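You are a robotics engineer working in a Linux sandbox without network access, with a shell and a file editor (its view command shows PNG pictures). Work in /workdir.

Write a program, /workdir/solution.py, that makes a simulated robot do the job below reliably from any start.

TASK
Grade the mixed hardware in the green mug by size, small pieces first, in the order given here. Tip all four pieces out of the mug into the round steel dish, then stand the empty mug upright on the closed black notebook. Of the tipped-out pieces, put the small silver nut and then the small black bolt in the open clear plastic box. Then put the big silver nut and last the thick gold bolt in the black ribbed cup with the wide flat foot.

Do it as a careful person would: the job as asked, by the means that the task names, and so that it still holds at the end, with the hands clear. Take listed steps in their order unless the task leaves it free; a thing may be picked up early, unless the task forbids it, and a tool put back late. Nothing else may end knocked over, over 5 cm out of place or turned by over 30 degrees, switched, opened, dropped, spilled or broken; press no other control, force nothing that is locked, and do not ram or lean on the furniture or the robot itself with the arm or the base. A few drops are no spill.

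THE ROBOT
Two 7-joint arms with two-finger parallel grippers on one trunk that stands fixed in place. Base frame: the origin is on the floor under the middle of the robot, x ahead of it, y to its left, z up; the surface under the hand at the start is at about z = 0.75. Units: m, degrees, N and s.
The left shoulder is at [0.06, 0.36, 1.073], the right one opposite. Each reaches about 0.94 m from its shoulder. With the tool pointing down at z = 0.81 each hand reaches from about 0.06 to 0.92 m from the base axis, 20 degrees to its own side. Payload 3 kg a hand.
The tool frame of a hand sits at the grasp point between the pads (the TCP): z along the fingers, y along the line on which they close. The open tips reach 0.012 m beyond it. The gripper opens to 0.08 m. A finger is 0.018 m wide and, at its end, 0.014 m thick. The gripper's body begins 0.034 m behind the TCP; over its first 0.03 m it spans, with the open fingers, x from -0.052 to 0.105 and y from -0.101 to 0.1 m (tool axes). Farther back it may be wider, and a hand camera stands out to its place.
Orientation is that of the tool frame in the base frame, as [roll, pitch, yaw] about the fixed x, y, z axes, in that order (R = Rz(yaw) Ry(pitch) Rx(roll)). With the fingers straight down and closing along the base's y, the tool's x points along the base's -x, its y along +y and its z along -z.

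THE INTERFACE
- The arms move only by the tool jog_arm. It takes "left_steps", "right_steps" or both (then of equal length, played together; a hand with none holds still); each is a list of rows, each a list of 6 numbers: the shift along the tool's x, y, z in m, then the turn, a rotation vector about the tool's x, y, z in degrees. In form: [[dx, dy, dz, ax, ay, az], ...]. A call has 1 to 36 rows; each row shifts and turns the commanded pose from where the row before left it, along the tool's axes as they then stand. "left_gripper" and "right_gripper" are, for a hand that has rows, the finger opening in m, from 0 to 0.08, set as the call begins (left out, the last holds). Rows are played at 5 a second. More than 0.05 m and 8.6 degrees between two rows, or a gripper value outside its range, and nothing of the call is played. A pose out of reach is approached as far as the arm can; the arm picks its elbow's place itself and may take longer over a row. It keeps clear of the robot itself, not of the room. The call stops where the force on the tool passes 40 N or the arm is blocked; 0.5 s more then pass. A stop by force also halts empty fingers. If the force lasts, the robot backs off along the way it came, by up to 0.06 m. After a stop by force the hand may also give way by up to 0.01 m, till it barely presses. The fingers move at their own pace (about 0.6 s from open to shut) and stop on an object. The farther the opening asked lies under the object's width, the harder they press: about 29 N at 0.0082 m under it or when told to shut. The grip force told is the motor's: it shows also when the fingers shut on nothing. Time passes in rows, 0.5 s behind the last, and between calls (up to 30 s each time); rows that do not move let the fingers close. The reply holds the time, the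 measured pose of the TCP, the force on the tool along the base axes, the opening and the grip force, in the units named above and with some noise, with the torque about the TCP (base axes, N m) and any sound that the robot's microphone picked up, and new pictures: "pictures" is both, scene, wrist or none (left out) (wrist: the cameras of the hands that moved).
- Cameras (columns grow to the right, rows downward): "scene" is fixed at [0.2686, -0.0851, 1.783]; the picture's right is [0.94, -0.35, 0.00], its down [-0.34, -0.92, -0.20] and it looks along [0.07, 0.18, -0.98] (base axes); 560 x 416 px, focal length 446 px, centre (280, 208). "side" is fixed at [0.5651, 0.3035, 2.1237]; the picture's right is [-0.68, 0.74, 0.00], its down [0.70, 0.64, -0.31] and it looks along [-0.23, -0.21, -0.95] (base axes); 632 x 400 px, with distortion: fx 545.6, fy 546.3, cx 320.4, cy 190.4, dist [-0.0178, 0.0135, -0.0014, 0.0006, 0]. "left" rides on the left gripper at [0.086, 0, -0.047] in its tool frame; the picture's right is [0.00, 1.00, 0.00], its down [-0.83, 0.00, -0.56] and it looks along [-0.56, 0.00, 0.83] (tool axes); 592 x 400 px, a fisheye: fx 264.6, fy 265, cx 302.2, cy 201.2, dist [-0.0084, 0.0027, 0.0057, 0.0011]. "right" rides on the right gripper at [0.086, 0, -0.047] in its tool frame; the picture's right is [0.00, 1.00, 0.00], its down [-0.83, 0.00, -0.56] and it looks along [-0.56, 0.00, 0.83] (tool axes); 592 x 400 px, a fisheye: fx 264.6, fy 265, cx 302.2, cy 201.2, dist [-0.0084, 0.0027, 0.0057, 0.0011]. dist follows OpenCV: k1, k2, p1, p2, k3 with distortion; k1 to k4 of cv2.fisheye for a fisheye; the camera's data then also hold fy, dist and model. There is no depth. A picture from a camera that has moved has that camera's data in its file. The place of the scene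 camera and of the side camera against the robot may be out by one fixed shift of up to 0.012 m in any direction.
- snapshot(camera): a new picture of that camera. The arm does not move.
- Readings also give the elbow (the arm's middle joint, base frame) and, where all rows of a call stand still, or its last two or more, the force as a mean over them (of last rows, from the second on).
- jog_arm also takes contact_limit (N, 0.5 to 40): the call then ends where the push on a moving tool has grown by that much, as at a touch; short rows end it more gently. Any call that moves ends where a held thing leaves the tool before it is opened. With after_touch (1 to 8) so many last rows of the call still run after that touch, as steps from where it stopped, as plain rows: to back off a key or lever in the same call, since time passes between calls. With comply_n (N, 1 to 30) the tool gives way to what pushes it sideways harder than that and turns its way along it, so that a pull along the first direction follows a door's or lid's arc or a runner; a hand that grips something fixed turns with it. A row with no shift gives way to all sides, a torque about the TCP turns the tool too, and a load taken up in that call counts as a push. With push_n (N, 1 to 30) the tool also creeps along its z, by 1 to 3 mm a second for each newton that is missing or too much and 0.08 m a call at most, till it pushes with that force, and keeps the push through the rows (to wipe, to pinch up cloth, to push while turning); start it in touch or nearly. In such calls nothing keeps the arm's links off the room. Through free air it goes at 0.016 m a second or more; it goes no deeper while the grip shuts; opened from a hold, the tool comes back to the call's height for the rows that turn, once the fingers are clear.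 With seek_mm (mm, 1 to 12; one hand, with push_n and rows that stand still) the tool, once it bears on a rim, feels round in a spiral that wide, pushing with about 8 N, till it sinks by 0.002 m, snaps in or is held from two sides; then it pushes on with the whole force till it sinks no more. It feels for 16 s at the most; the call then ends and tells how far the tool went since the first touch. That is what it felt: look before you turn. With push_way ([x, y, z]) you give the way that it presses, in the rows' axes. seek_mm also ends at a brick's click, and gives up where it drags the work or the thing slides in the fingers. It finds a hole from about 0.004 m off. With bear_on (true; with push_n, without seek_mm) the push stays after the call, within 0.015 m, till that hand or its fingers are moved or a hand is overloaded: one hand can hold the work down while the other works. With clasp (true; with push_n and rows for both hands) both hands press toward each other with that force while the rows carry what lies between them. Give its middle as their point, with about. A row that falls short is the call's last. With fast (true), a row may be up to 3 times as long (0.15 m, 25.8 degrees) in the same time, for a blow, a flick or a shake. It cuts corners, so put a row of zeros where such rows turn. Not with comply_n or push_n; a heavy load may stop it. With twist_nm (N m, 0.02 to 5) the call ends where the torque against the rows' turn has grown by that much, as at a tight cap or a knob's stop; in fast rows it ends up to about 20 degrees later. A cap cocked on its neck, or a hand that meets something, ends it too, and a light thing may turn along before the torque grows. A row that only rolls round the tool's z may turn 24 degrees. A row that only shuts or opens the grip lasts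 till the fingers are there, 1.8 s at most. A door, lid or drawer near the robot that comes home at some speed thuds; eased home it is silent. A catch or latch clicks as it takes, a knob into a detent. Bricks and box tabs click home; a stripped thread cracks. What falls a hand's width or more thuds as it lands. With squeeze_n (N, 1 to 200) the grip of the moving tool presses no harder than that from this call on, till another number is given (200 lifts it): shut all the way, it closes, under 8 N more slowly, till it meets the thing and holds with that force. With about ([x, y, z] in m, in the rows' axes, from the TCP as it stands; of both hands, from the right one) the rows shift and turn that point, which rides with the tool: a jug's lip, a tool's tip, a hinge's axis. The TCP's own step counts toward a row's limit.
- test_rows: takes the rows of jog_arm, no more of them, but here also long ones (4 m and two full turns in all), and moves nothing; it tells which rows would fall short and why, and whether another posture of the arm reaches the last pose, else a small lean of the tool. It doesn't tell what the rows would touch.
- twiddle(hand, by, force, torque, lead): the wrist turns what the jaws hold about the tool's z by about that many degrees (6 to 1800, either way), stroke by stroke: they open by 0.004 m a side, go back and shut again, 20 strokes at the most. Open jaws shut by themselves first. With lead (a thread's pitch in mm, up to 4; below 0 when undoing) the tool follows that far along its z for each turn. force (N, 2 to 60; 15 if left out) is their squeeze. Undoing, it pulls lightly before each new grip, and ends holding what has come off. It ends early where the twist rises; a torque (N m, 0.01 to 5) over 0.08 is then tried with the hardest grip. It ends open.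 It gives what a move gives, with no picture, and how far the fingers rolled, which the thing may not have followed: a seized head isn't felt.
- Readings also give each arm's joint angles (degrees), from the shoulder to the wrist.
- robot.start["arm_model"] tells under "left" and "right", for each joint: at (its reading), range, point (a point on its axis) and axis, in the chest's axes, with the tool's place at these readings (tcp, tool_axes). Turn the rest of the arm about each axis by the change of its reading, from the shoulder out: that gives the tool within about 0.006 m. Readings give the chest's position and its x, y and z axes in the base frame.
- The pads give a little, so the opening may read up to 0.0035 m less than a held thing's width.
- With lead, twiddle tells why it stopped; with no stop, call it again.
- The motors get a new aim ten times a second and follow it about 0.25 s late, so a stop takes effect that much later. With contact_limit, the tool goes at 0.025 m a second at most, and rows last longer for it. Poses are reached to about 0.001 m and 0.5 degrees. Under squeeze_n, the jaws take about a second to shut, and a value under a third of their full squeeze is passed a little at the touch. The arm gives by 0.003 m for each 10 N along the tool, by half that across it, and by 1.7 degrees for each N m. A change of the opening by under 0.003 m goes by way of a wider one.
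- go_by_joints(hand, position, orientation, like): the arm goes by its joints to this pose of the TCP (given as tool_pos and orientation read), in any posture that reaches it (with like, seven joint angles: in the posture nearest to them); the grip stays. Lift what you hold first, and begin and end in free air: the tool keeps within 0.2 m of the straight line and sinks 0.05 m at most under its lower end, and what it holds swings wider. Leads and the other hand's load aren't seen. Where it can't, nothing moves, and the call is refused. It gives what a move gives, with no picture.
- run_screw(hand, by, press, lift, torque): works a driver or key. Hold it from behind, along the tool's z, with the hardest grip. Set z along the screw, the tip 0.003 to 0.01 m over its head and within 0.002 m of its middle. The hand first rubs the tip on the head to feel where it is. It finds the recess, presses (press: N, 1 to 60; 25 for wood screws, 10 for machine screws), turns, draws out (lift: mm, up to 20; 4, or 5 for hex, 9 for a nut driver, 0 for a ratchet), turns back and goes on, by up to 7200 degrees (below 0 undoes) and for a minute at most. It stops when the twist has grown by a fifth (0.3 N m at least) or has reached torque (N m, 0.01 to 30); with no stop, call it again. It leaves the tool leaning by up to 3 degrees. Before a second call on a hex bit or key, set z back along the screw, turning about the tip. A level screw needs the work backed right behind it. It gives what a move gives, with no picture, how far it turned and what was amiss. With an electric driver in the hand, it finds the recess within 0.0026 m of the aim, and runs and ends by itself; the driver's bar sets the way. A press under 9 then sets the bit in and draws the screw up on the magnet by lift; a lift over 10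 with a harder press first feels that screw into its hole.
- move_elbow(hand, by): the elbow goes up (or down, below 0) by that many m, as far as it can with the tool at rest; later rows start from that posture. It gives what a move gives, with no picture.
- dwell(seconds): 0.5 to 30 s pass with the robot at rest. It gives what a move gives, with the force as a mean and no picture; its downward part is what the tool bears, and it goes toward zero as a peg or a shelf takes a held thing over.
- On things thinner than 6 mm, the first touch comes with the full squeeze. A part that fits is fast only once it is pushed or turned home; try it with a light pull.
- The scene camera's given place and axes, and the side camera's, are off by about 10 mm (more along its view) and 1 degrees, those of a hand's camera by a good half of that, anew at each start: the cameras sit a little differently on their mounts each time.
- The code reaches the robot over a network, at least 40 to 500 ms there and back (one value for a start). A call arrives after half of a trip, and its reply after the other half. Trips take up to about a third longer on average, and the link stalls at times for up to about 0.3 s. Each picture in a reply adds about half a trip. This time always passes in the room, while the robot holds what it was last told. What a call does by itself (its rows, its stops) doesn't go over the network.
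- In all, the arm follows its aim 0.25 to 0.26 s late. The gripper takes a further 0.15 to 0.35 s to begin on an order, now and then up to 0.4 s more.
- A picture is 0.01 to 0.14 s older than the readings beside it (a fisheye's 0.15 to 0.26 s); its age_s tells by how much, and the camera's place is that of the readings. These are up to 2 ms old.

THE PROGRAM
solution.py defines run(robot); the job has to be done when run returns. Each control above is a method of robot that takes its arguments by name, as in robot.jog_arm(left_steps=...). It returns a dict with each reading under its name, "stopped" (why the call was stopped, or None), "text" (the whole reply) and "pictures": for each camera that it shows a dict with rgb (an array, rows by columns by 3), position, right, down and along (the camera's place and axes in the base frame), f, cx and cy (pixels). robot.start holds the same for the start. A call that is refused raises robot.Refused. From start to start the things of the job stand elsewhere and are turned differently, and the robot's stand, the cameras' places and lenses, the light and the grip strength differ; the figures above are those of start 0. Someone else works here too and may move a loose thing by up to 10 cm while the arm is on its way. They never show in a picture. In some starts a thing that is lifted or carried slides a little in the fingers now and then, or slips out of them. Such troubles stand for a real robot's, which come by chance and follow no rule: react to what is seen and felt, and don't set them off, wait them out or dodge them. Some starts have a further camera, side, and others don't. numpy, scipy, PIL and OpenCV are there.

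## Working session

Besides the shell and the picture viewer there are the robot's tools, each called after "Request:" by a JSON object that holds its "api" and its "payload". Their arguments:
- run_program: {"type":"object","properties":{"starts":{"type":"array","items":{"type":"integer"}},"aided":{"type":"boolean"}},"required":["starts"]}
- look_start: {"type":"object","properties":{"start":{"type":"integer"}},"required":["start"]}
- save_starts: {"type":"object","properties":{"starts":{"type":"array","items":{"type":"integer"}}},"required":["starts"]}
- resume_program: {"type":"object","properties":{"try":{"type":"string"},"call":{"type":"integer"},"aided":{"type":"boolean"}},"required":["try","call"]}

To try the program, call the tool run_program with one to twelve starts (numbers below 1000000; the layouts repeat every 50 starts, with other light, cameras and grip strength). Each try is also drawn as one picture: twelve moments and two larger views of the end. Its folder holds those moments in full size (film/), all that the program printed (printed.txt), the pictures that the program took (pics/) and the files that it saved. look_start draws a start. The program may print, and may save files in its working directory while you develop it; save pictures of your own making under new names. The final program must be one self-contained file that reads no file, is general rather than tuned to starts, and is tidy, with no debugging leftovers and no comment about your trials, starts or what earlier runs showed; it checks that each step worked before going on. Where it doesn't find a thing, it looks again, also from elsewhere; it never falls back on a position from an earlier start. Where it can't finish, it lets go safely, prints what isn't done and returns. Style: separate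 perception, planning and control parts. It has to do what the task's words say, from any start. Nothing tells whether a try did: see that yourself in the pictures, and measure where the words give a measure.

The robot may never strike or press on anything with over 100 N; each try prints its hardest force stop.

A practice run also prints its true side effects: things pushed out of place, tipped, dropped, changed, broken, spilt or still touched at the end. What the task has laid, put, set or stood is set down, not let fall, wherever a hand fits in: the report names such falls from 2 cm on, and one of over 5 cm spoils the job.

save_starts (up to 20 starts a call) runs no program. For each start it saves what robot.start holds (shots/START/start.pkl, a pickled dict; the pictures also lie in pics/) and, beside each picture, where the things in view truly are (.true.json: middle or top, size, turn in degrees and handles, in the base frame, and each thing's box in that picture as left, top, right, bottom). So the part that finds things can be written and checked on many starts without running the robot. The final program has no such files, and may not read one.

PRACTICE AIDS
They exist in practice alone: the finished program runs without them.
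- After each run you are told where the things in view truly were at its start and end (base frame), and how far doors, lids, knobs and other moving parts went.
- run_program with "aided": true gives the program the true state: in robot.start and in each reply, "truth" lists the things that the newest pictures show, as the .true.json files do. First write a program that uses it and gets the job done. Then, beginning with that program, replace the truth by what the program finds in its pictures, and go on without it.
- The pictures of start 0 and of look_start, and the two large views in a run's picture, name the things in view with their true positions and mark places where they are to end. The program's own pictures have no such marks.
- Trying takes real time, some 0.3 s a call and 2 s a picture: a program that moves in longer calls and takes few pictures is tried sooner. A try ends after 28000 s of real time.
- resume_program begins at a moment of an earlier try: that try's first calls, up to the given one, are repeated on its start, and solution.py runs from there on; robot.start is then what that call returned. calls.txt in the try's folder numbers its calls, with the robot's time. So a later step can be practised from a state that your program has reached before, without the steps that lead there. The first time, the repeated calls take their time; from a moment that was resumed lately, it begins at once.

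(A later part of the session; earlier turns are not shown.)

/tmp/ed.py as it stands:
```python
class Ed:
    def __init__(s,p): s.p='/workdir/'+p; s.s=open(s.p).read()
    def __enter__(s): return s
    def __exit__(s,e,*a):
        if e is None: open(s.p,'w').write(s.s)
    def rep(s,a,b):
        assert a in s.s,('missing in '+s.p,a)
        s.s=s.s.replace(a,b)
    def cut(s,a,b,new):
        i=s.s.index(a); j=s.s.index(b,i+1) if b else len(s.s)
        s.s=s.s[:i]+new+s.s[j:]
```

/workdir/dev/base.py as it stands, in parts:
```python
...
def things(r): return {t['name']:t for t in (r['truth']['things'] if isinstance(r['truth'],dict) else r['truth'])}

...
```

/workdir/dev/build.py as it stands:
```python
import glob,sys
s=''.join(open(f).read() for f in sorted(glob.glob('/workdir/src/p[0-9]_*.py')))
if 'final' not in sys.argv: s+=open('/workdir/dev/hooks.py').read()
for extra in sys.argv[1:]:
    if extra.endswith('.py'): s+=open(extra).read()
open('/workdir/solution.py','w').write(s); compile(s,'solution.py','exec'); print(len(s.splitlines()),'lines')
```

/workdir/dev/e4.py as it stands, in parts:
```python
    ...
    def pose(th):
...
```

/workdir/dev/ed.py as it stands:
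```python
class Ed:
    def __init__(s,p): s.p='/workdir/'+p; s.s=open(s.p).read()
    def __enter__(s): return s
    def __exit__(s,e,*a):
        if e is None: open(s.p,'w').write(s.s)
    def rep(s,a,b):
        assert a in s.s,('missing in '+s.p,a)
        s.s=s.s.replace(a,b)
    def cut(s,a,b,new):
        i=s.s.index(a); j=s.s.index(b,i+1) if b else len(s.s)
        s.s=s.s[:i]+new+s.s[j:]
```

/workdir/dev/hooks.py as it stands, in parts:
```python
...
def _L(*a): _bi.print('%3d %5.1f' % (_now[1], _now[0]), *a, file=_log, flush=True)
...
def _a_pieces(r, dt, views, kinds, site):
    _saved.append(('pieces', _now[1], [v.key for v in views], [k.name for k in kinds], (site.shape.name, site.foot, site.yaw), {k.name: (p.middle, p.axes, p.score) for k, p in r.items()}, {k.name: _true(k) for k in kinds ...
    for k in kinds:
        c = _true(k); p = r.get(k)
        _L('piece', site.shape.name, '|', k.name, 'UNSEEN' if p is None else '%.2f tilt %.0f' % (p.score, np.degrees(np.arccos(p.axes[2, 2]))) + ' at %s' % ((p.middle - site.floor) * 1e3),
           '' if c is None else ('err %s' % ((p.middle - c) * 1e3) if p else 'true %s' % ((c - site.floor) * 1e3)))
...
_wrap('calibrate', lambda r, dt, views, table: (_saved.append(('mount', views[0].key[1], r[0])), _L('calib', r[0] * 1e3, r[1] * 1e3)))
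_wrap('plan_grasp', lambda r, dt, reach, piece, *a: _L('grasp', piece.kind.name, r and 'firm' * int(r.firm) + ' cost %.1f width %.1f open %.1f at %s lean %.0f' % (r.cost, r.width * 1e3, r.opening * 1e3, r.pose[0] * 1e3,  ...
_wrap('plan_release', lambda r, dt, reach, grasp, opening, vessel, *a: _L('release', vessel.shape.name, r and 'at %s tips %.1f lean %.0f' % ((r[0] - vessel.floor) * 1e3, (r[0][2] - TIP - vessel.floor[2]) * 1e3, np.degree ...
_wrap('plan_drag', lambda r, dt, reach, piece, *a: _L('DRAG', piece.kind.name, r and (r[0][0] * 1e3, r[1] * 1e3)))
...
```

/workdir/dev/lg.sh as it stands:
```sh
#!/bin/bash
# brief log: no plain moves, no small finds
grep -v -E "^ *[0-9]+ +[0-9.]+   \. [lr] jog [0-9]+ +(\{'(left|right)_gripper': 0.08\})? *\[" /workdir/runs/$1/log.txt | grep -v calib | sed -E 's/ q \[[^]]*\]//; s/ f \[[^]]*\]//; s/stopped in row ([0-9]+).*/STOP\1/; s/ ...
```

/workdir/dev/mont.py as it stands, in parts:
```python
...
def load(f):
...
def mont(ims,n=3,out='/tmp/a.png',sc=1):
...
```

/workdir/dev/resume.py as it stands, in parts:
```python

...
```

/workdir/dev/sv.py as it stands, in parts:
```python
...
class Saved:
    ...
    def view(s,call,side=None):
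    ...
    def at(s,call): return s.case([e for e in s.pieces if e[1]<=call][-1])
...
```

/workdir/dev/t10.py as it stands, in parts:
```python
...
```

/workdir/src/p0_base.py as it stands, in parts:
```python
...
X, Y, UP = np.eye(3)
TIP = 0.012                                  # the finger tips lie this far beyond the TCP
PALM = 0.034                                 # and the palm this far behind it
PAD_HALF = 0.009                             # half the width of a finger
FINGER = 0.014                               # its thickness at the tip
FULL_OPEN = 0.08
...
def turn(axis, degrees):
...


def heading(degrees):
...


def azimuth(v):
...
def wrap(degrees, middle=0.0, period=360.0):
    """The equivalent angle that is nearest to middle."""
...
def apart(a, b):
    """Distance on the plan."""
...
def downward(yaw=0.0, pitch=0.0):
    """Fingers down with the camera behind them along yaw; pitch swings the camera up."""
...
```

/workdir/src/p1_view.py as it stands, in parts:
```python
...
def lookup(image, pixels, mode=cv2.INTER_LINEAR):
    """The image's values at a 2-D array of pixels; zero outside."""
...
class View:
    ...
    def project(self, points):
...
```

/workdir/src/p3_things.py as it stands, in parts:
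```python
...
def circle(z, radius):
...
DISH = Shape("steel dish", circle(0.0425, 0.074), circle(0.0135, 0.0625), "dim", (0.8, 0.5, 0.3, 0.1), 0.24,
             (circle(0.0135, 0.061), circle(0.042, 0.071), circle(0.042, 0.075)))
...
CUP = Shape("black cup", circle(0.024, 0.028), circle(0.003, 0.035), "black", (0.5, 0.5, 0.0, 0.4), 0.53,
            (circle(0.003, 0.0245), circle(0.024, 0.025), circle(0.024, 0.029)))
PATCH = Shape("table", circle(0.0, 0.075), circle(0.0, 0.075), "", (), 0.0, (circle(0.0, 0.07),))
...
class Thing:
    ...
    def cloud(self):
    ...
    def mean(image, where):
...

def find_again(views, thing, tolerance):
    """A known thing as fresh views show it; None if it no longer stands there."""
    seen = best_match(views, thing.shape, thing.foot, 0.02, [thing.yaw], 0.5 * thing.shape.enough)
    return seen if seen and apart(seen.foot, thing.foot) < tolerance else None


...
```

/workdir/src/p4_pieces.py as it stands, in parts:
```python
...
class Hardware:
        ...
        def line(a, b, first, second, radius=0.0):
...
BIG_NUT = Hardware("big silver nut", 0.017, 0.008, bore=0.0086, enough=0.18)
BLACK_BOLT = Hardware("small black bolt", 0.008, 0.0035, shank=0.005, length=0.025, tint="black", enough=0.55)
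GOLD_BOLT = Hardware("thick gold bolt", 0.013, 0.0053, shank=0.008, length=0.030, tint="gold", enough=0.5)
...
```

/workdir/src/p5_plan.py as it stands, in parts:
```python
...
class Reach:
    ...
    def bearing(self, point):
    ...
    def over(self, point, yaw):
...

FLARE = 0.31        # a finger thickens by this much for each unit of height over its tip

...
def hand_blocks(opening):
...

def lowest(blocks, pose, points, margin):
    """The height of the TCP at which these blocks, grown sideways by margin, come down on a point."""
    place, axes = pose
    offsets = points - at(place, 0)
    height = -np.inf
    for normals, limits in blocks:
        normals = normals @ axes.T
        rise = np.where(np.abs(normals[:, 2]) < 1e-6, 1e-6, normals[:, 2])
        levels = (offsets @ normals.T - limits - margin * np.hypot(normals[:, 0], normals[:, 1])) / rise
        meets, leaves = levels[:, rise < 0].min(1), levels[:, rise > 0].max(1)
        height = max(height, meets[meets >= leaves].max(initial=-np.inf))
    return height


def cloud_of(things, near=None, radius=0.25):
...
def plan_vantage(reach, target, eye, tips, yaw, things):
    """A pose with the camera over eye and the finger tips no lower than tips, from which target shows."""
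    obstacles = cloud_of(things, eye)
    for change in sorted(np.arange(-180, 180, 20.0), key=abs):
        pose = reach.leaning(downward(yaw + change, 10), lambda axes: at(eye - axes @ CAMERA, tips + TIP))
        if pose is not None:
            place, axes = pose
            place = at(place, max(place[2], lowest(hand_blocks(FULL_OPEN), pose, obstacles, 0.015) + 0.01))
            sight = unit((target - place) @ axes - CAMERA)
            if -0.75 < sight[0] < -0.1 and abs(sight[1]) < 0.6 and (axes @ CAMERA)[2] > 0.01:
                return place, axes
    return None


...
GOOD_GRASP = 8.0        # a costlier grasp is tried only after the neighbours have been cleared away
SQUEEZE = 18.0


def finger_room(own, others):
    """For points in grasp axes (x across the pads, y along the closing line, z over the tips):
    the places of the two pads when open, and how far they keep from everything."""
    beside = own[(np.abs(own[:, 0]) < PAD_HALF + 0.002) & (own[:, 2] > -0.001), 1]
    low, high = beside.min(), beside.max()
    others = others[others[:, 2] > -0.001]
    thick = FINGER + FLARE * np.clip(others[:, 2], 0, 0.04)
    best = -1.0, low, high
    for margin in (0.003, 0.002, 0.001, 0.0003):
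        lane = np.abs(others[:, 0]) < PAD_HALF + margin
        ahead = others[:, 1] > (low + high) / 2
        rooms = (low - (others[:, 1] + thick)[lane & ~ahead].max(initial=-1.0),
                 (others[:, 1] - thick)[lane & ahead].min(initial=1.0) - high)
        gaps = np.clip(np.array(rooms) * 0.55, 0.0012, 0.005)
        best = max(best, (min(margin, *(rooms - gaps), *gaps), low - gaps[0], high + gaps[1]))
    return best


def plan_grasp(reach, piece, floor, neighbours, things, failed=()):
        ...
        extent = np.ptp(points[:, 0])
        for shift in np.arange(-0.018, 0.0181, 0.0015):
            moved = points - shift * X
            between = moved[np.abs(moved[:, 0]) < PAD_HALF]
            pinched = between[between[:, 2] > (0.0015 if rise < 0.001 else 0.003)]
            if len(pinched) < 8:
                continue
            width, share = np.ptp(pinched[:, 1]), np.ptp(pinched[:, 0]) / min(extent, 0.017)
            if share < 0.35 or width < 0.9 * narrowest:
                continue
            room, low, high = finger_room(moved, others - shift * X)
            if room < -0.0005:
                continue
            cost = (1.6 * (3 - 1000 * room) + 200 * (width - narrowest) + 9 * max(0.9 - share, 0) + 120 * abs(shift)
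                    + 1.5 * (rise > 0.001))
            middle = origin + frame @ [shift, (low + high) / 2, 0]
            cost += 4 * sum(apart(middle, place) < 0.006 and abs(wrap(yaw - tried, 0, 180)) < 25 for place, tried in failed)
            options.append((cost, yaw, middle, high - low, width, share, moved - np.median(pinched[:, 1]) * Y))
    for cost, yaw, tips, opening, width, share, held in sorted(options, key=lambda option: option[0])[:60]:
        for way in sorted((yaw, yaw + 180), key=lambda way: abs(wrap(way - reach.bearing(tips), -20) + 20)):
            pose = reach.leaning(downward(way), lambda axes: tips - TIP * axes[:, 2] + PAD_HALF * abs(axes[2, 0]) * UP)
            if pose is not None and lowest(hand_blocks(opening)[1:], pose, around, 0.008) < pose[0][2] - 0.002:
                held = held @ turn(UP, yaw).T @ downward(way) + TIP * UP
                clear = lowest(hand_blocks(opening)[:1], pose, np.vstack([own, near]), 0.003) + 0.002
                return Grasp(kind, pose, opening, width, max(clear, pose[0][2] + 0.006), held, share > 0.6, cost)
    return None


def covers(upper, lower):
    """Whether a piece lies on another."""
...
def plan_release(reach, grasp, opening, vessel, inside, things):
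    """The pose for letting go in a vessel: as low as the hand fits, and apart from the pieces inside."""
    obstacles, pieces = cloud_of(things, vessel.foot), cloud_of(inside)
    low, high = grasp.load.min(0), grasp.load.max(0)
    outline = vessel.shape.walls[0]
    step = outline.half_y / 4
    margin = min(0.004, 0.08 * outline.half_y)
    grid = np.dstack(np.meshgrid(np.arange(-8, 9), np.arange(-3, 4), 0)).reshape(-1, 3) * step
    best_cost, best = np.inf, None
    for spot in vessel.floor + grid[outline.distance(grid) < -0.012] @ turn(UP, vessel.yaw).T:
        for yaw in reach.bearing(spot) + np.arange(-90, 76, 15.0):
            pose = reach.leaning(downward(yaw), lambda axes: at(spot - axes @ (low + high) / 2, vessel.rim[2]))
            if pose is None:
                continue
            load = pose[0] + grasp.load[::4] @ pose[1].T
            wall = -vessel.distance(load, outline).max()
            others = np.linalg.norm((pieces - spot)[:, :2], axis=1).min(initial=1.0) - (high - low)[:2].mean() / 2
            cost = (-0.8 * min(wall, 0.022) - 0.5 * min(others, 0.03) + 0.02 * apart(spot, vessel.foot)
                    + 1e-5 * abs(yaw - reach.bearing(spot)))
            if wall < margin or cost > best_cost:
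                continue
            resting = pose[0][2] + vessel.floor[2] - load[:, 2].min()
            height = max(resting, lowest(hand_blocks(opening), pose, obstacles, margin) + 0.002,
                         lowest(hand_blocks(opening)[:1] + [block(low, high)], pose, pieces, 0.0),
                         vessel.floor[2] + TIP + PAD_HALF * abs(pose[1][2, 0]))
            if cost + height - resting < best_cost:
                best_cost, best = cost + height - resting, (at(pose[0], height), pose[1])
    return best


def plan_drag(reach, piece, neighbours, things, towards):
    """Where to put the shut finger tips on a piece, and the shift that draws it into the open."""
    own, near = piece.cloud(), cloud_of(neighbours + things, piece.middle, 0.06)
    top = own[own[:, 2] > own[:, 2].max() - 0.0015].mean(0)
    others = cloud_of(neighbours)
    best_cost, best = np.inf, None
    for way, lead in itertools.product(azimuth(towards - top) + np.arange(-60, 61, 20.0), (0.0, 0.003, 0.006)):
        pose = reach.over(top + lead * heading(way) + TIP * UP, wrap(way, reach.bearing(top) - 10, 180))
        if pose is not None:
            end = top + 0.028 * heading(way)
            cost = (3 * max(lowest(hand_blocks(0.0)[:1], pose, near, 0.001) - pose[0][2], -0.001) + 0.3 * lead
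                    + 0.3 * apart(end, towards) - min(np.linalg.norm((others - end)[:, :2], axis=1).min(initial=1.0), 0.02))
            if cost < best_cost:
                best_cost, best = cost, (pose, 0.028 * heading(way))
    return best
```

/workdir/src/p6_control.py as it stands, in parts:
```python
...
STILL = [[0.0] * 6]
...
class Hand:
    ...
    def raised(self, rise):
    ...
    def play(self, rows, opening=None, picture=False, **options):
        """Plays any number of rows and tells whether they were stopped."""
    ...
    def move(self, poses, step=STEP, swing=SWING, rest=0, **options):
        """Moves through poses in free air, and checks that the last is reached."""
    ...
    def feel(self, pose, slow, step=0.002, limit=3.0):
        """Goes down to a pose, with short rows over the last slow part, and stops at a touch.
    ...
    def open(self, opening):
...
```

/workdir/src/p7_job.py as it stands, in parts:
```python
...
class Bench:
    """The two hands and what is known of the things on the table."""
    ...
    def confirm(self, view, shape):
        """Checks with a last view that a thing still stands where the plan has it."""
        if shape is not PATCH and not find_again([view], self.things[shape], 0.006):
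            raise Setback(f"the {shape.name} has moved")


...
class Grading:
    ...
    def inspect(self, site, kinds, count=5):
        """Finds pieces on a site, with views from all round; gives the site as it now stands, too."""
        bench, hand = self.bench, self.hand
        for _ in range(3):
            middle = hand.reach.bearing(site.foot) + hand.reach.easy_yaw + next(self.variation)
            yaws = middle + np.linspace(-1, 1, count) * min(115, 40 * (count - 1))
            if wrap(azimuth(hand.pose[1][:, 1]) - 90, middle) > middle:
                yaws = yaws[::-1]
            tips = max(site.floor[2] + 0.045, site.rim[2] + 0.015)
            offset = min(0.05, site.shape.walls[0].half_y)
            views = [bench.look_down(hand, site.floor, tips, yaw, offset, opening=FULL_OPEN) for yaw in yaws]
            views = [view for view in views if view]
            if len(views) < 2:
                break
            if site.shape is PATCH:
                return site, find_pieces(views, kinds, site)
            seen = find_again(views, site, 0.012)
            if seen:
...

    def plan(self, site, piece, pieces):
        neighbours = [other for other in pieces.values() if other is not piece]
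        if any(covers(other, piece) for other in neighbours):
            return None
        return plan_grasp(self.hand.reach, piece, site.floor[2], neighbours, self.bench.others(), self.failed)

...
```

```bash
cd /workdir; dev/lg.sh 012_start6 | grep -v -E "find .*r0.02.*err|\{'g'.*PIC" | sed 's/steel dish | //; s/silver //; s/small black/black/; s/thick //'; grep -E "push_n" -B1 -A1 runs/012_start6/log.txt | cut -c1-120;  grep "r0.02" runs/012_start6/log.txt | awk '{print $1,$5,$6,$9}' | tr '\n' ';'
```

```text
 63 245.9 piece small nut 0.76 tilt 3 at [-46.3 24.1 1.3] err [ 0.1 0.1 -0.5]
 63 245.9 piece black bolt 0.63 tilt 114 at [-53.5 22.7 8. ] err [2.9 9.7 5.2]
 63 245.9 piece big nut 0.59 tilt 41 at [-52.1 5. 8. ] err [-0.7 0. -0.8]
 63 245.9 piece gold bolt 1.06 tilt 95 at [16.9 18. 4.4] err [ 1.3 -0. -0.3]
 63 245.9 grasp small nut None 0.2s
 63 245.9 grasp black bolt None 0.5s
 63 245.9 grasp big nut cost 10.9 width 17.7 open 25.2 at [347.2 98.8 783.3] lean 0 0.4s
 66 263.6 . l jog 8 {'contact_limit': 3.0} [346.8 98.5 784.4] w24.9 
 67 265.6 . l jog 3 {'g': 0.0} [347.9 98.4 784.7] w16.6 
 68 266.9 release steel dish at [ -6.8 -38.4 19.5] tips 7.5 lean 0 0.2s
 70 274.7 . l jog 10 {'contact_limit': 3.0} [384.3 55.6 784.3] w16.6 STOP10
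 71 277.0 . l jog 3 {'g': 0.0206} [384.3 55.6 784.3] w20.6 
 77 297.1 piece small nut 0.75 tilt 7 at [-45.8 24.2 1.6] err [-0.4 0.2 -0.1]
 77 297.1 piece black bolt 0.91 tilt 93 at [-55.9 12.9 3.1] err [-0.5 -0.1 0.3]
 77 297.1 piece big nut 0.56 tilt 4 at [ -6.8 -27.7 3.1] err [ 0.6 -0.7 -0.7]
 77 297.1 piece gold bolt 1.04 tilt 93 at [16.7 18.1 4.9] err [1.1 0.1 0.2]
 77 297.1 grasp small nut firm cost 6.8 width 10.2 open 13.1 at [352.7 115.8 777. ] lean 0 0.1s
 80 311.6 . l jog 6 {'contact_limit': 3.0} [352.8 115.1 776.7] w12.7 
 81 313.3 . l jog 3 {'g': 0.0} [352.9 115.1 776.8] w9.5 
 83 318.0 find clear box 1 r0.12 z751 0.54 at [324. 345.4] err [-1. -1.6]
 83 318.0 release clear box at [39.3 19.3 32. ] tips 20.0 lean 8 1.9s
 85 329.8 . l jog 13 {'contact_limit': 3.0} [362.8 364.9 786.2] w9.2 
 86 331.4 . l jog 3 {'g': 0.0135} [362.7 364.9 786. ] w13.3 
 90 343.5 piece clear box | small nut 0.47 tilt 2 at [27.9 13.1 1.3] err [ 0.7 -0.5 -0.9]
 95 364.4 piece black bolt 0.90 tilt 93 at [-56.2 13. 2.4] err [ 0.2 -0. -0.3]
 95 364.4 piece big nut 0.54 tilt 3 at [ -6.7 -27.9 3. ] err [ 0.7 -0.9 -0.8]
 95 364.4 piece gold bolt 1.06 tilt 94 at [16.9 18. 4.6] err [ 1.3 -0. -0.2]
 95 364.4 grasp black bolt None 0.2s
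 95 364.4 grasp black bolt None 0.2s
 95 364.4 DRAG black bolt (array([339. , 94.8, 783.1]), array([28. , -0.4, 0. ]))
 97 375.0 . l jog 11 {'contact_limit': 2.0} [338.9 94.8 784.4] w0.1 STOP10
 98 378.4 . l jog 13 {'push_n': 3} [367.9 95.2 777.5] w0.1 
104 397.4 piece black bolt 1.05 tilt 94 at [-51.5 12.7 2.6] err [-0.1 -0.3 -0.1]
104 397.4 piece big nut 0.55 tilt 3 at [ -6.9 -27.8 2.9] err [ 0.5 -0.8 -0.8]
104 397.4 piece gold bolt 1.02 tilt 94 at [16.7 18.1 4.6] err [ 1.1 0.1 -0.2]
104 397.4 grasp black bolt cost 12.5 width 19.6 open 34.3 at [350. 103.7 777. ] lean 0 0.2s
104 397.4 grasp black bolt cost 12.5 width 19.6 open 34.3 at [350. 103.7 777. ] lean 0 0.2s
105 409.2 PRINT the black bolt is not in the clear box: the steel dish has moved; trying again
110 426.6 piece black bolt 0.99 tilt 92 at [-51.5 12.6 2.6] err [-0.1 -0.4 -0.1]
110 426.6 piece big nut 0.56 tilt 3 at [ -6.7 -27.9 3. ] err [ 0.7 -0.9 -0.8]
110 426.6 piece gold bolt 1.06 tilt 94 at [16.8 18. 4.6] err [ 1.2 -0. -0.1]
110 426.6 grasp black bolt cost 12.8 width 21.2 open 34.4 at [349.9 103.6 777. ] lean 0 0.2s
110 426.6 grasp black bolt cost 12.8 width 21.2 open 34.4 at [349.9 103.6 777. ] lean 0 0.2s
113 442.7 . l jog 6 {'contact_limit': 3.0} [349.5 104.8 777.5] w34.5 
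114 445.7 . l jog 3 {'g': 0.0} [349.4 104.9 777.5] w0.1 
115 447.5 . l jog 3 {'g': 0.0343} [349.4 104.9 777.5] w34.1 
116 448.8 PRINT the black bolt is not in the clear box: the fingers have missed the small black bolt; trying again
121 466.0 piece black bolt 0.94 tilt 93 at [-53. 20. 2.9] err [0.4 0. 0.1]
121 466.0 piece big nut 0.52 tilt 1 at [ -7. -27.9 2.9] err [ 0.4 -0.9 -0.8]
121 466.0 piece gold bolt 1.07 tilt 95 at [16.8 18. 4.6] err [ 1.2 -0. -0.2]
121 466.0 grasp black bolt None 0.2s
121 466.0 DRAG black bolt (array([340.4, 101.5, 783.4]), array([27.7, -4.1, 0. ]))
123 480.4 . l jog 11 {'contact_limit': 2.0} [341.1 100.7 784.5] w0.0 STOP10
124 483.7 . l jog 13 {'push_n': 3} [368.2 97.4 777.8] w0.0 
130 502.8 piece black bolt 0.96 tilt 93 at [-52.6 20.1 2.9] err [-0.2 0.1 0.1]
130 502.8 piece big nut 0.56 tilt 5 at [ -6.8 -27.8 3.2] err [ 0.6 -0.8 -0.5]
130 502.8 piece gold bolt 1.02 tilt 94 at [16.6 18.1 5.1] err [1. 0.1 0.3]
130 502.8 grasp black bolt None 0.2s
130 502.8 DRAG black bolt (array([340.4, 101.7, 783.4]), array([27.7, -4.2, 0. ]))
132 517.3 . l jog 11 {'contact_limit': 2.0} [341.8 102. 784.4] w0.0 STOP10
133 520.7 . l jog 13 {'push_n': 3} [368.8 97.7 778.4] w0.0 
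139 538.6 piece black bolt 1.08 tilt 91 at [-48.8 19.2 3. ] err [0.6 0.2 0.3]
139 538.6 piece big nut 0.53 tilt 2 at [ -6.9 -27.8 3.1] err [ 0.5 -0.8 -0.6]
139 538.6 piece gold bolt 1.05 tilt 93 at [16.5 18.1 4.9] err [0.9 0.1 0.2]
139 538.6 grasp black bolt cost 12.0 width 22.6 open 34.3 at [352.7 110.1 777. ] lean nan 0.2s
139 538.6 DRAG black bolt (array([341.6, 101. , 783.2]), array([27.7, -3.9, 0. ]))
141 554.0 . l jog 11 {'contact_limit': 2.0} [341.7 100.5 784.3] w0.1 STOP10
142 557.5 . l jog 13 {'push_n': 3} [369.8 96.5 784.1] w0.1 
148 575.8 piece black bolt 1.28 tilt 93 at [-21.1 17.3 3. ] err [0.3 0.3 0.2]
148 575.8 piece big nut 0.53 tilt 5 at [ -6.6 -27.7 3.4] err [ 0.8 -0.7 -0.4]
148 575.8 piece gold bolt 1.08 tilt 95 at [16.7 18.1 5. ] err [1.1 0.1 0.2]
148 575.8 grasp black bolt firm cost 0.0 width 5.1 open 19.1 at [370.2 111.3 777. ] lean 0 0.4s
151 589.6 . l jog 6 {'contact_limit': 3.0} [371.6 111.1 777.7] w19.0 
152 592.5 . l jog 3 {'g': 0.0} [371.5 111.1 777.7] w3.8 
154 598.4 find clear box 1 r0.12 z751 0.52 at [324. 345.4] err [-1. -1.6]
154 598.4 release clear box at [-9.5 -6.5 42.8] tips 30.8 lean 20 1.4s
156 609.2 . l jog 11 {'contact_limit': 3.0} [314.6 338.3 797. ] w3.8 
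157 610.8 . l jog 3 {'g': 0.0090} [314.7 338.3 797. ] w9.4 
161 623.4 piece clear box | black bolt 1.33 tilt 93 at [ 3.9 13.7 1.9] err [ 0.7 0.1 -1.3]
161 623.4 piece clear box | small nut 0.44 tilt 15 at [28.5 13.1 2.3] err [ 1.3 -0.5 0.1]
166 646.0 piece big nut 0.57 tilt 1 at [ -6.8 -27.6 3.2] err [ 0.6 -0.6 -0.6]
166 646.0 piece gold bolt 1.06 tilt 94 at [16.6 18.1 5. ] err [1. 0.1 0.2]
166 646.0 grasp big nut firm cost -0.0 width 16.9 open 26.4 at [384.7 66.6 777. ] lean nan 0.3s
169 656.1 . l jog 6 {'contact_limit': 3.0} [385.9 67.1 777.6] w26.5 
170 658.1 . l jog 3 {'g': 0.0} [385.6 66.6 777.6] w16.8 
172 664.0 find black cup 1 r0.12 z751 1.04 at [733.1 62.8] err [ 0.1 -0.2]
172 664.0 release black cup at [-0. -0. 35.] tips 23.0 lean 0 0.2s
174 669.2 . l jog 6 {'contact_limit': 3.0} [733.6 63.1 789.4] w16.8 
175 671.5 . l jog 3 {'g': 0.0208} [733.6 63.2 789.3] w20.8 
179 684.2 piece black cup | big nut 0.86 tilt 4 at [-0.6 -0.3 4. ] err [ 0.3 -0.5 -0.3]
184 703.6 piece gold bolt 1.05 tilt 94 at [16.7 18.1 4.7] err [ 1.1 0.1 -0. ]
184 703.6 grasp gold bolt firm cost 0.1 width 8.3 open 18.3 at [408.1 112.1 777. ] lean 0 0.5s
187 715.3 . l jog 8 {'contact_limit': 3.0} [408.8 112.4 777.4] w18.2 
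188 717.7 . l jog 3 {'g': 0.0} [408.8 112.3 777.2] w6.8 
190 723.3 find black cup 1 r0.12 z751 1.01 at [733.1 62.8] err [ 0.1 -0.2]
190 723.3 release black cup at [-0.1 0.3 33.4] tips 21.4 lean 0 0.1s
192 728.6 . l jog 6 {'contact_limit': 3.0} [733.2 62.3 787.1] w6.8 
193 730.2 . l jog 3 {'g': 0.012} [733.2 62.3 787.1] w11.9 
197 743.2 piece black cup | gold bolt 1.16 tilt 0 at [17.3 -4.4 17.7] err [ 0.2 0.4 -0.5]
197 743.2 piece black cup | big nut 0.85 tilt 5 at [-0.8 -0.2 4.1] err [ 0.1 -0.4 -0.2]
198 752.0 END
 97 375.0   . l jog 11 {'contact_limit': 2.0} [338.9  94.8 784.4] w0.1 f [-0.4  0.2  0.5] q [ 50  14  -5 157   8   9  37
 98 378.4   . l jog 13 {'push_n': 3} [367.9  95.2 777.5] w0.1 f [ 0.4 -0.3  0.3] q [ 46  18  -4 153   9  10  33]  
 99 379.8   . l jog 3  [366.9  95.  813. ] w0.1 f [ 0.4 -0.3 -0.9] q [ 49  10  -8 154   5  15  37]  
--
123 480.4   . l jog 11 {'contact_limit': 2.0} [341.1 100.7 784.5] w0.0 f [-0.6  0.4  0.9] q [ 32  14   8 157 -13   9  44
124 483.7   . l jog 13 {'push_n': 3} [368.2  97.4 777.8] w0.0 f [-0.2 -0.2  0. ] q [ 31  18   7 153 -13  10  42]  
125 485.1   . l jog 3  [368.3  98.2 813.3] w0.0 f [-0.5 -0.2  0. ] q [ 27  10  11 155  -8  15  38]  
--
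132 517.3   . l jog 11 {'contact_limit': 2.0} [341.8 102.  784.4] w0.0 f [-0.2  0.  -0.1] q [ 28  15  10 157 -19   9  48
133 520.7   . l jog 13 {'push_n': 3} [368.8  97.7 778.4] w0.0 f [-0.3 -0.5 -0.5] q [ 26  18  11 153 -18  10  44]  
134 522.0   . l jog 3  [368.6  97.1 812.5] w0.0 f [ 0.4 -0.1  0.9] q [ 22  11  16 154 -12  16  40]  
--
141 554.0   . l jog 11 {'contact_limit': 2.0} [341.7 100.5 784.3] w0.1 f [-0.1 -0.1 -0.6] q [ 24  15  14 156 -22  10  51
142 557.5   . l jog 13 {'push_n': 3} [369.8  96.5 784.1] w0.1 f [-0.7  0.8  4. ] q [ 21  17  14 153 -21  11  48]  
143 558.6   . l jog 2  [369.9  97.4 812. ] w0.1 f [ 0.2 -0.3 -0.3] q [ 17  12  20 154 -14  16  42]  
63 dish 5 0.70;64 dish 1 0.16;69 dish 1 0.51;77 dish 5 0.74;78 dish 1 0.21;84 box 1 0.39;90 box 3 0.69;95 dish 5 0.74;96 dish 1 0.20;104 dish 5 0.77;105 dish 1 0.17;110 dish 5 0.79;111 dish 1 0.19;121 dish 5 0.75;122 dish 1 0.24;130 dish 5 0.76;131 dish 1 0.24;139 dish 5 0.77;140 dish 1 0.23;148 dish 5 0.76;149 dish 1 0.24;155 box 1 0.28;161 box 3 0.63;166 dish 5 0.77;167 dish 1 0.37;173 cup 1 0.74;179 cup 3 1.15;184 dish 5 0.75;185 dish 1 0.33;191 cup 1 0.68;197 cup 3 1.12;
```

```bash
cd /workdir
cat > dev/probe.py <<'E'

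def _probe(robot):
    bench = Bench(robot); h = bench.right
    h.move([h.raised(0.01)], picture=True)
    nb = _T['notebook']; _L(nb)
    c = np.array(nb['centre']); way = heading(nb['yaw'] - 90); edge = c - 0.105 * way
    for name, yaw, offs in (('x', nb['yaw'] - 90, (2, -2, -4, -5.5, -7, -8, -9, -10, -11, -12)), ('y', nb['yaw'], (4, 0, -3, -6, -9, -11, -12.5, -14, -15, -16, -17, -18.5))):
        R = downward(yaw); out = []
        h.move([(at(edge, 0.85), R), (at(edge, 0.79), R)], opening=0.0, rest=2)
        for d in offs:
            p = at(edge + d * 1e-3 * way, 0.780)
            h.move([(at(h.pose[0], 0.780), R), (p, R)], rest=1)
            h.feel((at(p, 0.760), R), 0.03, 0.0015, 1.5)
            h.play(STILL * 5, push_n=2)
            out.append('%.1f:%.1f' % ((h.pose[0] - edge) @ way * 1e3, h.pose[0][2] * 1e3 - 763))
        _L('PROFILE', name, *out)
    h.move([h.raised(0.1)], picture=True); _L(_T['notebook'])
_run = _probe
E
python3 dev/build.py dev/probe.py; sed -i 's/np.degrees(np.arccos(-r.pose\[1\]\[2, 2\]))/np.degrees(np.arccos(-0.999999 * r.pose[1][2, 2]))/; s/np.arccos(-r\[1\]\[2, 2\])/np.arccos(-0.999999 * r[1][2, 2])/; s/np.arccos(p.axes\[2, 2\])/np.arccos(0.99999 * p.axes[2, 2])/' dev/hooks.py
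```

```text
1617 lines
```

Request:
{"api": "resume_program", "payload": {"try": "011_start6", "call": 6, "aided": true}}

```text
start 6: the program ran to its end; ended at 188 s after 70 calls; force stops 0; side effects: none; picture: runs/013_start6/film.png
truly, at the start (base frame, m): mug middle [0.35, -0.248, 0.797], turned -90.0 degrees; steel parts dish middle [0.391, 0.094, 0.771], turned -50.0 degrees; notebook middle [0.542, -0.162, 0.756], turned 81.0 degrees; six-millimetre nut middle [0.348, -0.248, 0.759], turned -90.0 degrees; spares box middle [0.325, 0.347, 0.78], turned 26.0 degrees; short five-millimetre bolt middle [0.331, -0.239, 0.76], turned -85.0 degrees; ten-millimetre nut middle [0.346, -0.212, 0.761], turned -90.0 degrees; ribbed end cap middle [0.733, 0.063, 0.762], turned 117.0 degrees; short eight-millimetre bolt middle [0.371, -0.234, 0.762], turned -90.0 degrees; yellow bolt middle [0.515, -0.29, 0.768], turned -78.0 degrees; big silver bolt middle [0.55, -0.35, 0.771], turned -78.0 degrees; big silver nut middle [0.55, -0.35, 0.765], turned -78.0 degrees; green circuit board middle [0.63, -0.45, 0.76], turned -82.0 degrees; soldering iron middle [0.644, -0.565, 0.793], turned -90.0 degrees
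truly, at the end (base frame, m): mug middle [0.351, -0.248, 0.797], turned -94.0 degrees; steel parts dish middle [0.391, 0.094, 0.771], turned -50.0 degrees; notebook middle [0.544, -0.162, 0.756], turned 81.0 degrees; six-millimetre nut middle [0.349, -0.249, 0.759], turned -94.0 degrees; spares box middle [0.325, 0.347, 0.78], turned 26.0 degrees; short five-millimetre bolt middle [0.334, -0.241, 0.76], turned -88.0 degrees; ten-millimetre nut middle [0.35, -0.215, 0.761], turned -93.0 degrees; ribbed end cap middle [0.733, 0.063, 0.762], turned 117.0 degrees; yellow bolt middle [0.515, -0.29, 0.768], turned -78.0 degrees; yellow nut middle [0.515, -0.29, 0.764], turned -78.0 degrees; big silver bolt middle [0.55, -0.35, 0.771], turned -78.0 degrees; big silver nut middle [0.55, -0.35, 0.765], turned -78.0 degrees; medium spanner middle [0.75, -0.18, 0.754], turned -90.0 degrees; green circuit board middle [0.63, -0.45, 0.76], turned -82.0 degrees; vented controller lid middle [0.559, 0.278, 0.784], turned -61.0 degrees; cross screwdriver middle [0.83, -0.2, 0.765], turned -90.0 degrees
```

```bash
cd /workdir; grep -E "PROFILE|notebook|Error" runs/013_start6/log.txt | cut -c1-300
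```

```text
  1  49.1 {'name': 'notebook', 'centre': [0.542, -0.162, 0.756], 'size': [0.155, 0.21, 0.013], 'yaw': 81.0, 'tilt': 0, 'foot_top_z': [0.75, 0.763]}
 32 110.2 PROFILE x 3.0:12.2 -2.0:12.3 -4.0:12.2 -5.6:12.3 -7.3:12.0 -8.1:12.0 -8.6:-0.7 -10.1:-0.7 -11.2:-0.5 -12.0:-0.8
 69 186.5 PROFILE y 3.6:12.3 0.3:12.1 -2.6:12.2 -6.6:12.1 -9.5:12.2 -10.8:12.2 -12.5:-0.8 -14.7:-0.9 -14.5:-0.6 -16.2:-0.7 -16.4:-0.8 -18.0:-0.9
 70 187.8 {'name': 'notebook', 'centre': [0.544, -0.162, 0.756], 'size': [0.155, 0.21, 0.013], 'yaw': 81.0, 'tilt': 0, 'foot_top_z': [0.75, 0.763]}
```

```bash
cd /workdir/dev; OMP_NUM_THREADS=1 python3 - <<'E'
from sv import *
s=Saved('011_start6'); ims=[]
for c,side in ((3,'left'),(7,'right')):
    v=s.view(c,side); p,R=v.tool
    y,z=np.meshgrid(np.arange(0.025,0.085,0.0001),np.arange(-0.04,0.02,0.0001))
    P=p+np.dstack([0*y+0.009,y,z])@R.T
    im=(np.sqrt(lookup(v.rgb,v.project(P),cv2.INTER_CUBIC)/255.)*255).astype(np.uint8)[:,:,::-1].copy()
    px=lambda yy,zz:(int((yy-0.025)*1e4),int((zz+0.04)*1e4))
    for k in range(0,45,10): cv2.line(im,px(0.04+k/1000,-0.04),px(0.04+k/1000,0.02),(0,255,255),1)
    for k in range(0,50,10): cv2.line(im,px(0.025,0.012-k/1000),px(0.085,0.012-k/1000),(0,255,255),1)
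    cv2.line(im,px(0.054,0.012),px(0.054+0.31*0.046,-0.034),(0,0,255),1)
    ims.append(im)
mont(ims,2)
E
```

```text
(no output)
```

View /tmp/a.png

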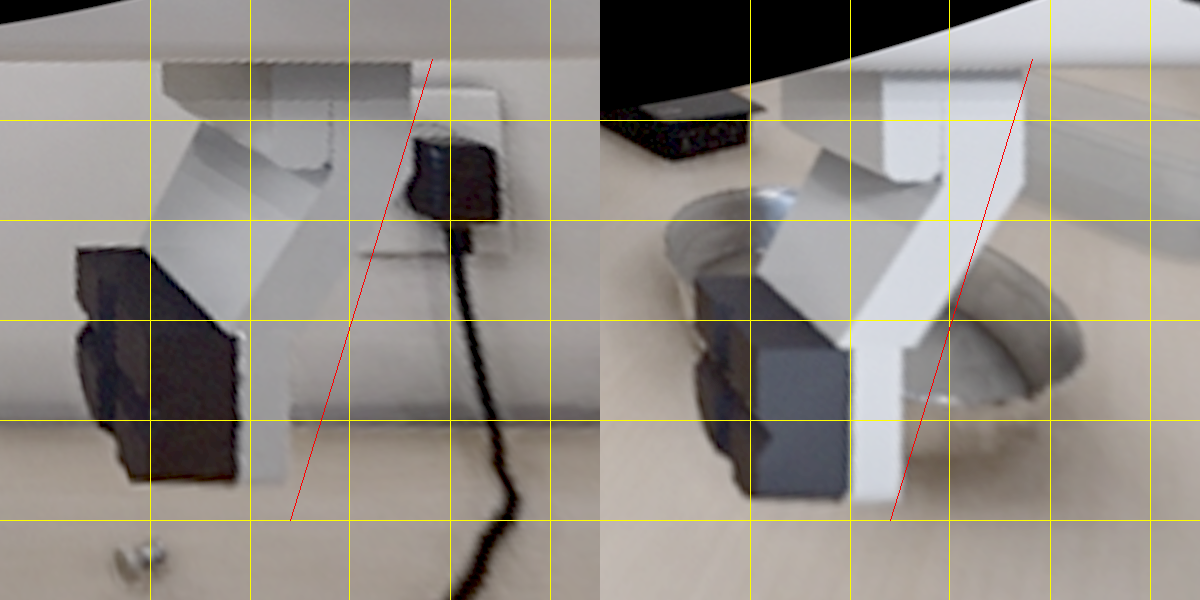

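```bash
cd /workdir/dev; python3 - <<'E'
from ed import Ed
with Ed('src/p5_plan.py') as e:
    e.cut('FLARE = 0.31','def lowest','''STRAIGHT, FLARE, ROOT = 0.016, 0.75, 0.027      # over its straight tip a finger flares out to its root's thickness


def block(low, high, flare=(0.0, 0.0, 0.0, 0.0)):
    """A box in the tool frame as half spaces; its sides (-x, +x, -y, +y) may widen away from the tips."""
    normals = np.array([[-1, 0, flare[0]], [1, 0, flare[1]], [0, -1, flare[2]], [0, 1, flare[3]], [0, 0, -1], [0, 0, 1]])
    return normals, np.r_[-low[0], high[0], -low[1], high[1], -low[2], high[2]] + np.r_[flare, 0, 0] * high[2]


def finger_blocks(opening):
    tip, root = opening / 2 + FINGER, opening / 2 + ROOT
    bend = TIP - STRAIGHT
    knee = bend - (ROOT - FINGER) / FLARE
    return [block((-PAD_HALF, -tip, bend), (PAD_HALF, tip, TIP)),
            block((-PAD_HALF, -tip, knee), (PAD_HALF, tip, bend), (0.1, 0.1, FLARE, FLARE)),
            block((-0.011, -root, -PALM), (0.011, root, knee))]


BODY_BLOCKS = [block((-0.021, -0.101, -0.05), (0.021, 0.101, -PALM), (0.7, 0.7, 0, 0)),
               block((-0.052, -0.104, -0.3), (0.06, 0.104, -0.05)),
               block((0.03, -0.03, -0.1), (0.108, 0.03, -PALM))]
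OPEN_HAND = finger_blocks(FULL_OPEN) + BODY_BLOCKS


''')
    e.rep('hand_blocks(FULL_OPEN)','OPEN_HAND'); e.rep('hand_blocks(opening)[1:]','BODY_BLOCKS'); e.rep('hand_blocks(opening)[:1]','finger_blocks(opening)')
    e.rep('thick = FINGER + FLARE * np.clip(others[:, 2], 0, 0.04)','thick = np.clip(FINGER + FLARE * (others[:, 2] - STRAIGHT), FINGER, ROOT)')
    e.rep('if share < 0.35 or width < 0.9 * narrowest:','if share < 0.35 or not 0.9 * narrowest < width < narrowest + 0.009:')
    e.rep('margin = min(0.004, 0.08 * outline.half_y)','margin = 0.001 if vessel.shape is CUP else 0.004')
    e.rep('lowest(hand_blocks(opening), pose, obstacles, margin) + 0.002','lowest(finger_blocks(opening) + BODY_BLOCKS, pose, obstacles, margin) + 0.0015')
    e.rep('if wall < margin or cost > best_cost','if wall < 0.002 or cost > best_cost')
    e.cut('def plan_drag',None,'''def plan_drag(reach, piece, neighbours, things, towards):
    """Where to put the shut finger tips on a piece, and the shift that draws it into the open.
    The shift runs slantwise to a level axis, so that the piece slides and does not roll away."""
    own, others = piece.cloud(), cloud_of(neighbours)
    near = cloud_of(neighbours + things, piece.middle, 0.06)
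    top = own[own[:, 2] > own[:, 2].max() - 0.0015].mean(0)
    inward = azimuth(towards - top)
    touches = []
    for lead, aside in itertools.product(np.arange(0.0, 0.0071, 0.001), (0.0, -0.004, 0.004, -0.008, 0.008)):
        pose = reach.over(top + turn(UP, inward) @ [lead, aside, TIP], wrap(inward, reach.bearing(top) - 10, 180))
        if pose is not None:
            held_up = lowest(finger_blocks(0.0), pose, near, 0.001) - pose[0][2]
            touches.append((3 * max(held_up, -0.001) + 0.3 * lead + 0.2 * abs(aside), pose))

    def way_cost(way):
        end = own[::8] + DRAG * heading(way)
        crowding = np.linalg.norm((others[::8, None] - end)[..., :2], axis=-1).min(initial=0.02)
        rolling = abs(heading(way + 90) @ piece.axes[:, 2])
        return 0.1 * max(rolling - 0.75, 0) + 0.3 * np.linalg.norm((end - towards)[:, :2], axis=1).max() - crowding

    if not touches:
        return None
    return min(touches, key=lambda touch: touch[0])[1], DRAG * heading(min(inward + np.arange(-60, 61, 10.0), key=way_cost))


''')
    e.rep('SQUEEZE = 18.0\n','SQUEEZE = 18.0\nDRAG = 0.036\n')
with Ed('src/p7_job.py') as e:
    e.rep('''        if any(covers(other, piece) for other in neighbours):
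            return None
''','''        too_tall = piece.kind is GOLD_BOLT and abs(piece.axes[2, 2]) > 0.8 and site.shape is DISH
        if too_tall or any(covers(other, piece) for other in neighbours):
            return None
''')
with Ed('src/p3_things.py') as e:
    e.rep('''def find_again(views, thing, tolerance):''','''def find_again(views, thing):''')
    e.rep('thing.foot, 0.02, [thing.yaw], 0.5 * thing.shape.enough)','thing.foot, 0.025, [thing.yaw], 0.4 * thing.shape.enough)')
    e.rep('apart(seen.foot, thing.foot) < tolerance','apart(seen.foot, thing.foot) < 0.012')
    e.rep('(circle(0.003, 0.0245), circle(0.024, 0.025), circle(0.024, 0.029))','(circle(0.003, 0.025), circle(0.024, 0.025), circle(0.024, 0.029))')
with Ed('src/p7_job.py') as e:
    e.rep('self.things[shape], 0.006)','self.things[shape])'); e.rep('find_again(views, site, 0.012)','find_again(views, site)')
E
cd ..; grep " 105 " -A0 runs/012_start6/log.txt | head -3;  grep "^105 " runs/012_start6/log.txt | cut -c1-120; grep "dish 1 r0.02" runs/012_start6/log.txt | sed 's/.*err//' | tr '\n' ' '; sed -i 's/\r//' dev/lg.sh
cat > dev/lg.sh <<'E'
#!/bin/bash
# brief log
grep -v -E "^ *[0-9]+ +[0-9.]+   \. [lr] jog [0-9]+ +(\{'(left|right)_gripper': 0.08\})? *\[.*\] +(PIC)? *$" /workdir/runs/$1/log.txt | grep -v -E "calib|find .*r0.0[23].*at|_gripper.*PIC|r0.50|handle" | sed -E "s/ q \[[^]]*\]//; s/ f \[[^]]*\]//; s/stopped in row ([0-9]+).*/STOP\1/; s/(left|right)_gripper/g/; s/(0\.[0-9]{4})[0-9]+/\1/; s/ +/ /g; s/steel dish \| //; s/silver //; s/small black/black/; s/thick //; s/contact_limit/c/; s/\[ /[/g; s/ jog//; s/[{}']//g; s/^ ?([0-9]+) [0-9.]+/\1/" | cut -c1-${2:-130}
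E
python3 dev/build.py
```

```text
105 409.2   . l jog 29 {'left_gripper': 0.03431495272258102} [350.5 103.7 810.7] w34.6 f [0.2 0.4 0. ] q [ 43   9  -1 15
105 409.2 find steel dish 1 r0.02 z751 0.17 at [375.  101.2] err [-16.    7.2]
105 409.2 PRINT the small black bolt is not in the clear box: the steel dish has moved; trying again
 [-2.4  0. ]  [0.4 0.8]  [-0.4  0.4]  [-2.  -0.4]  [-16.    7.2]  [-2.   0.4]  [ 5.2 -2. ]  [ 5.2 -2. ]  [-0.4 -0.4]  [1.2 1.2]  [-0.8  0. ]  [-0.   1.2] 1616 lines
```

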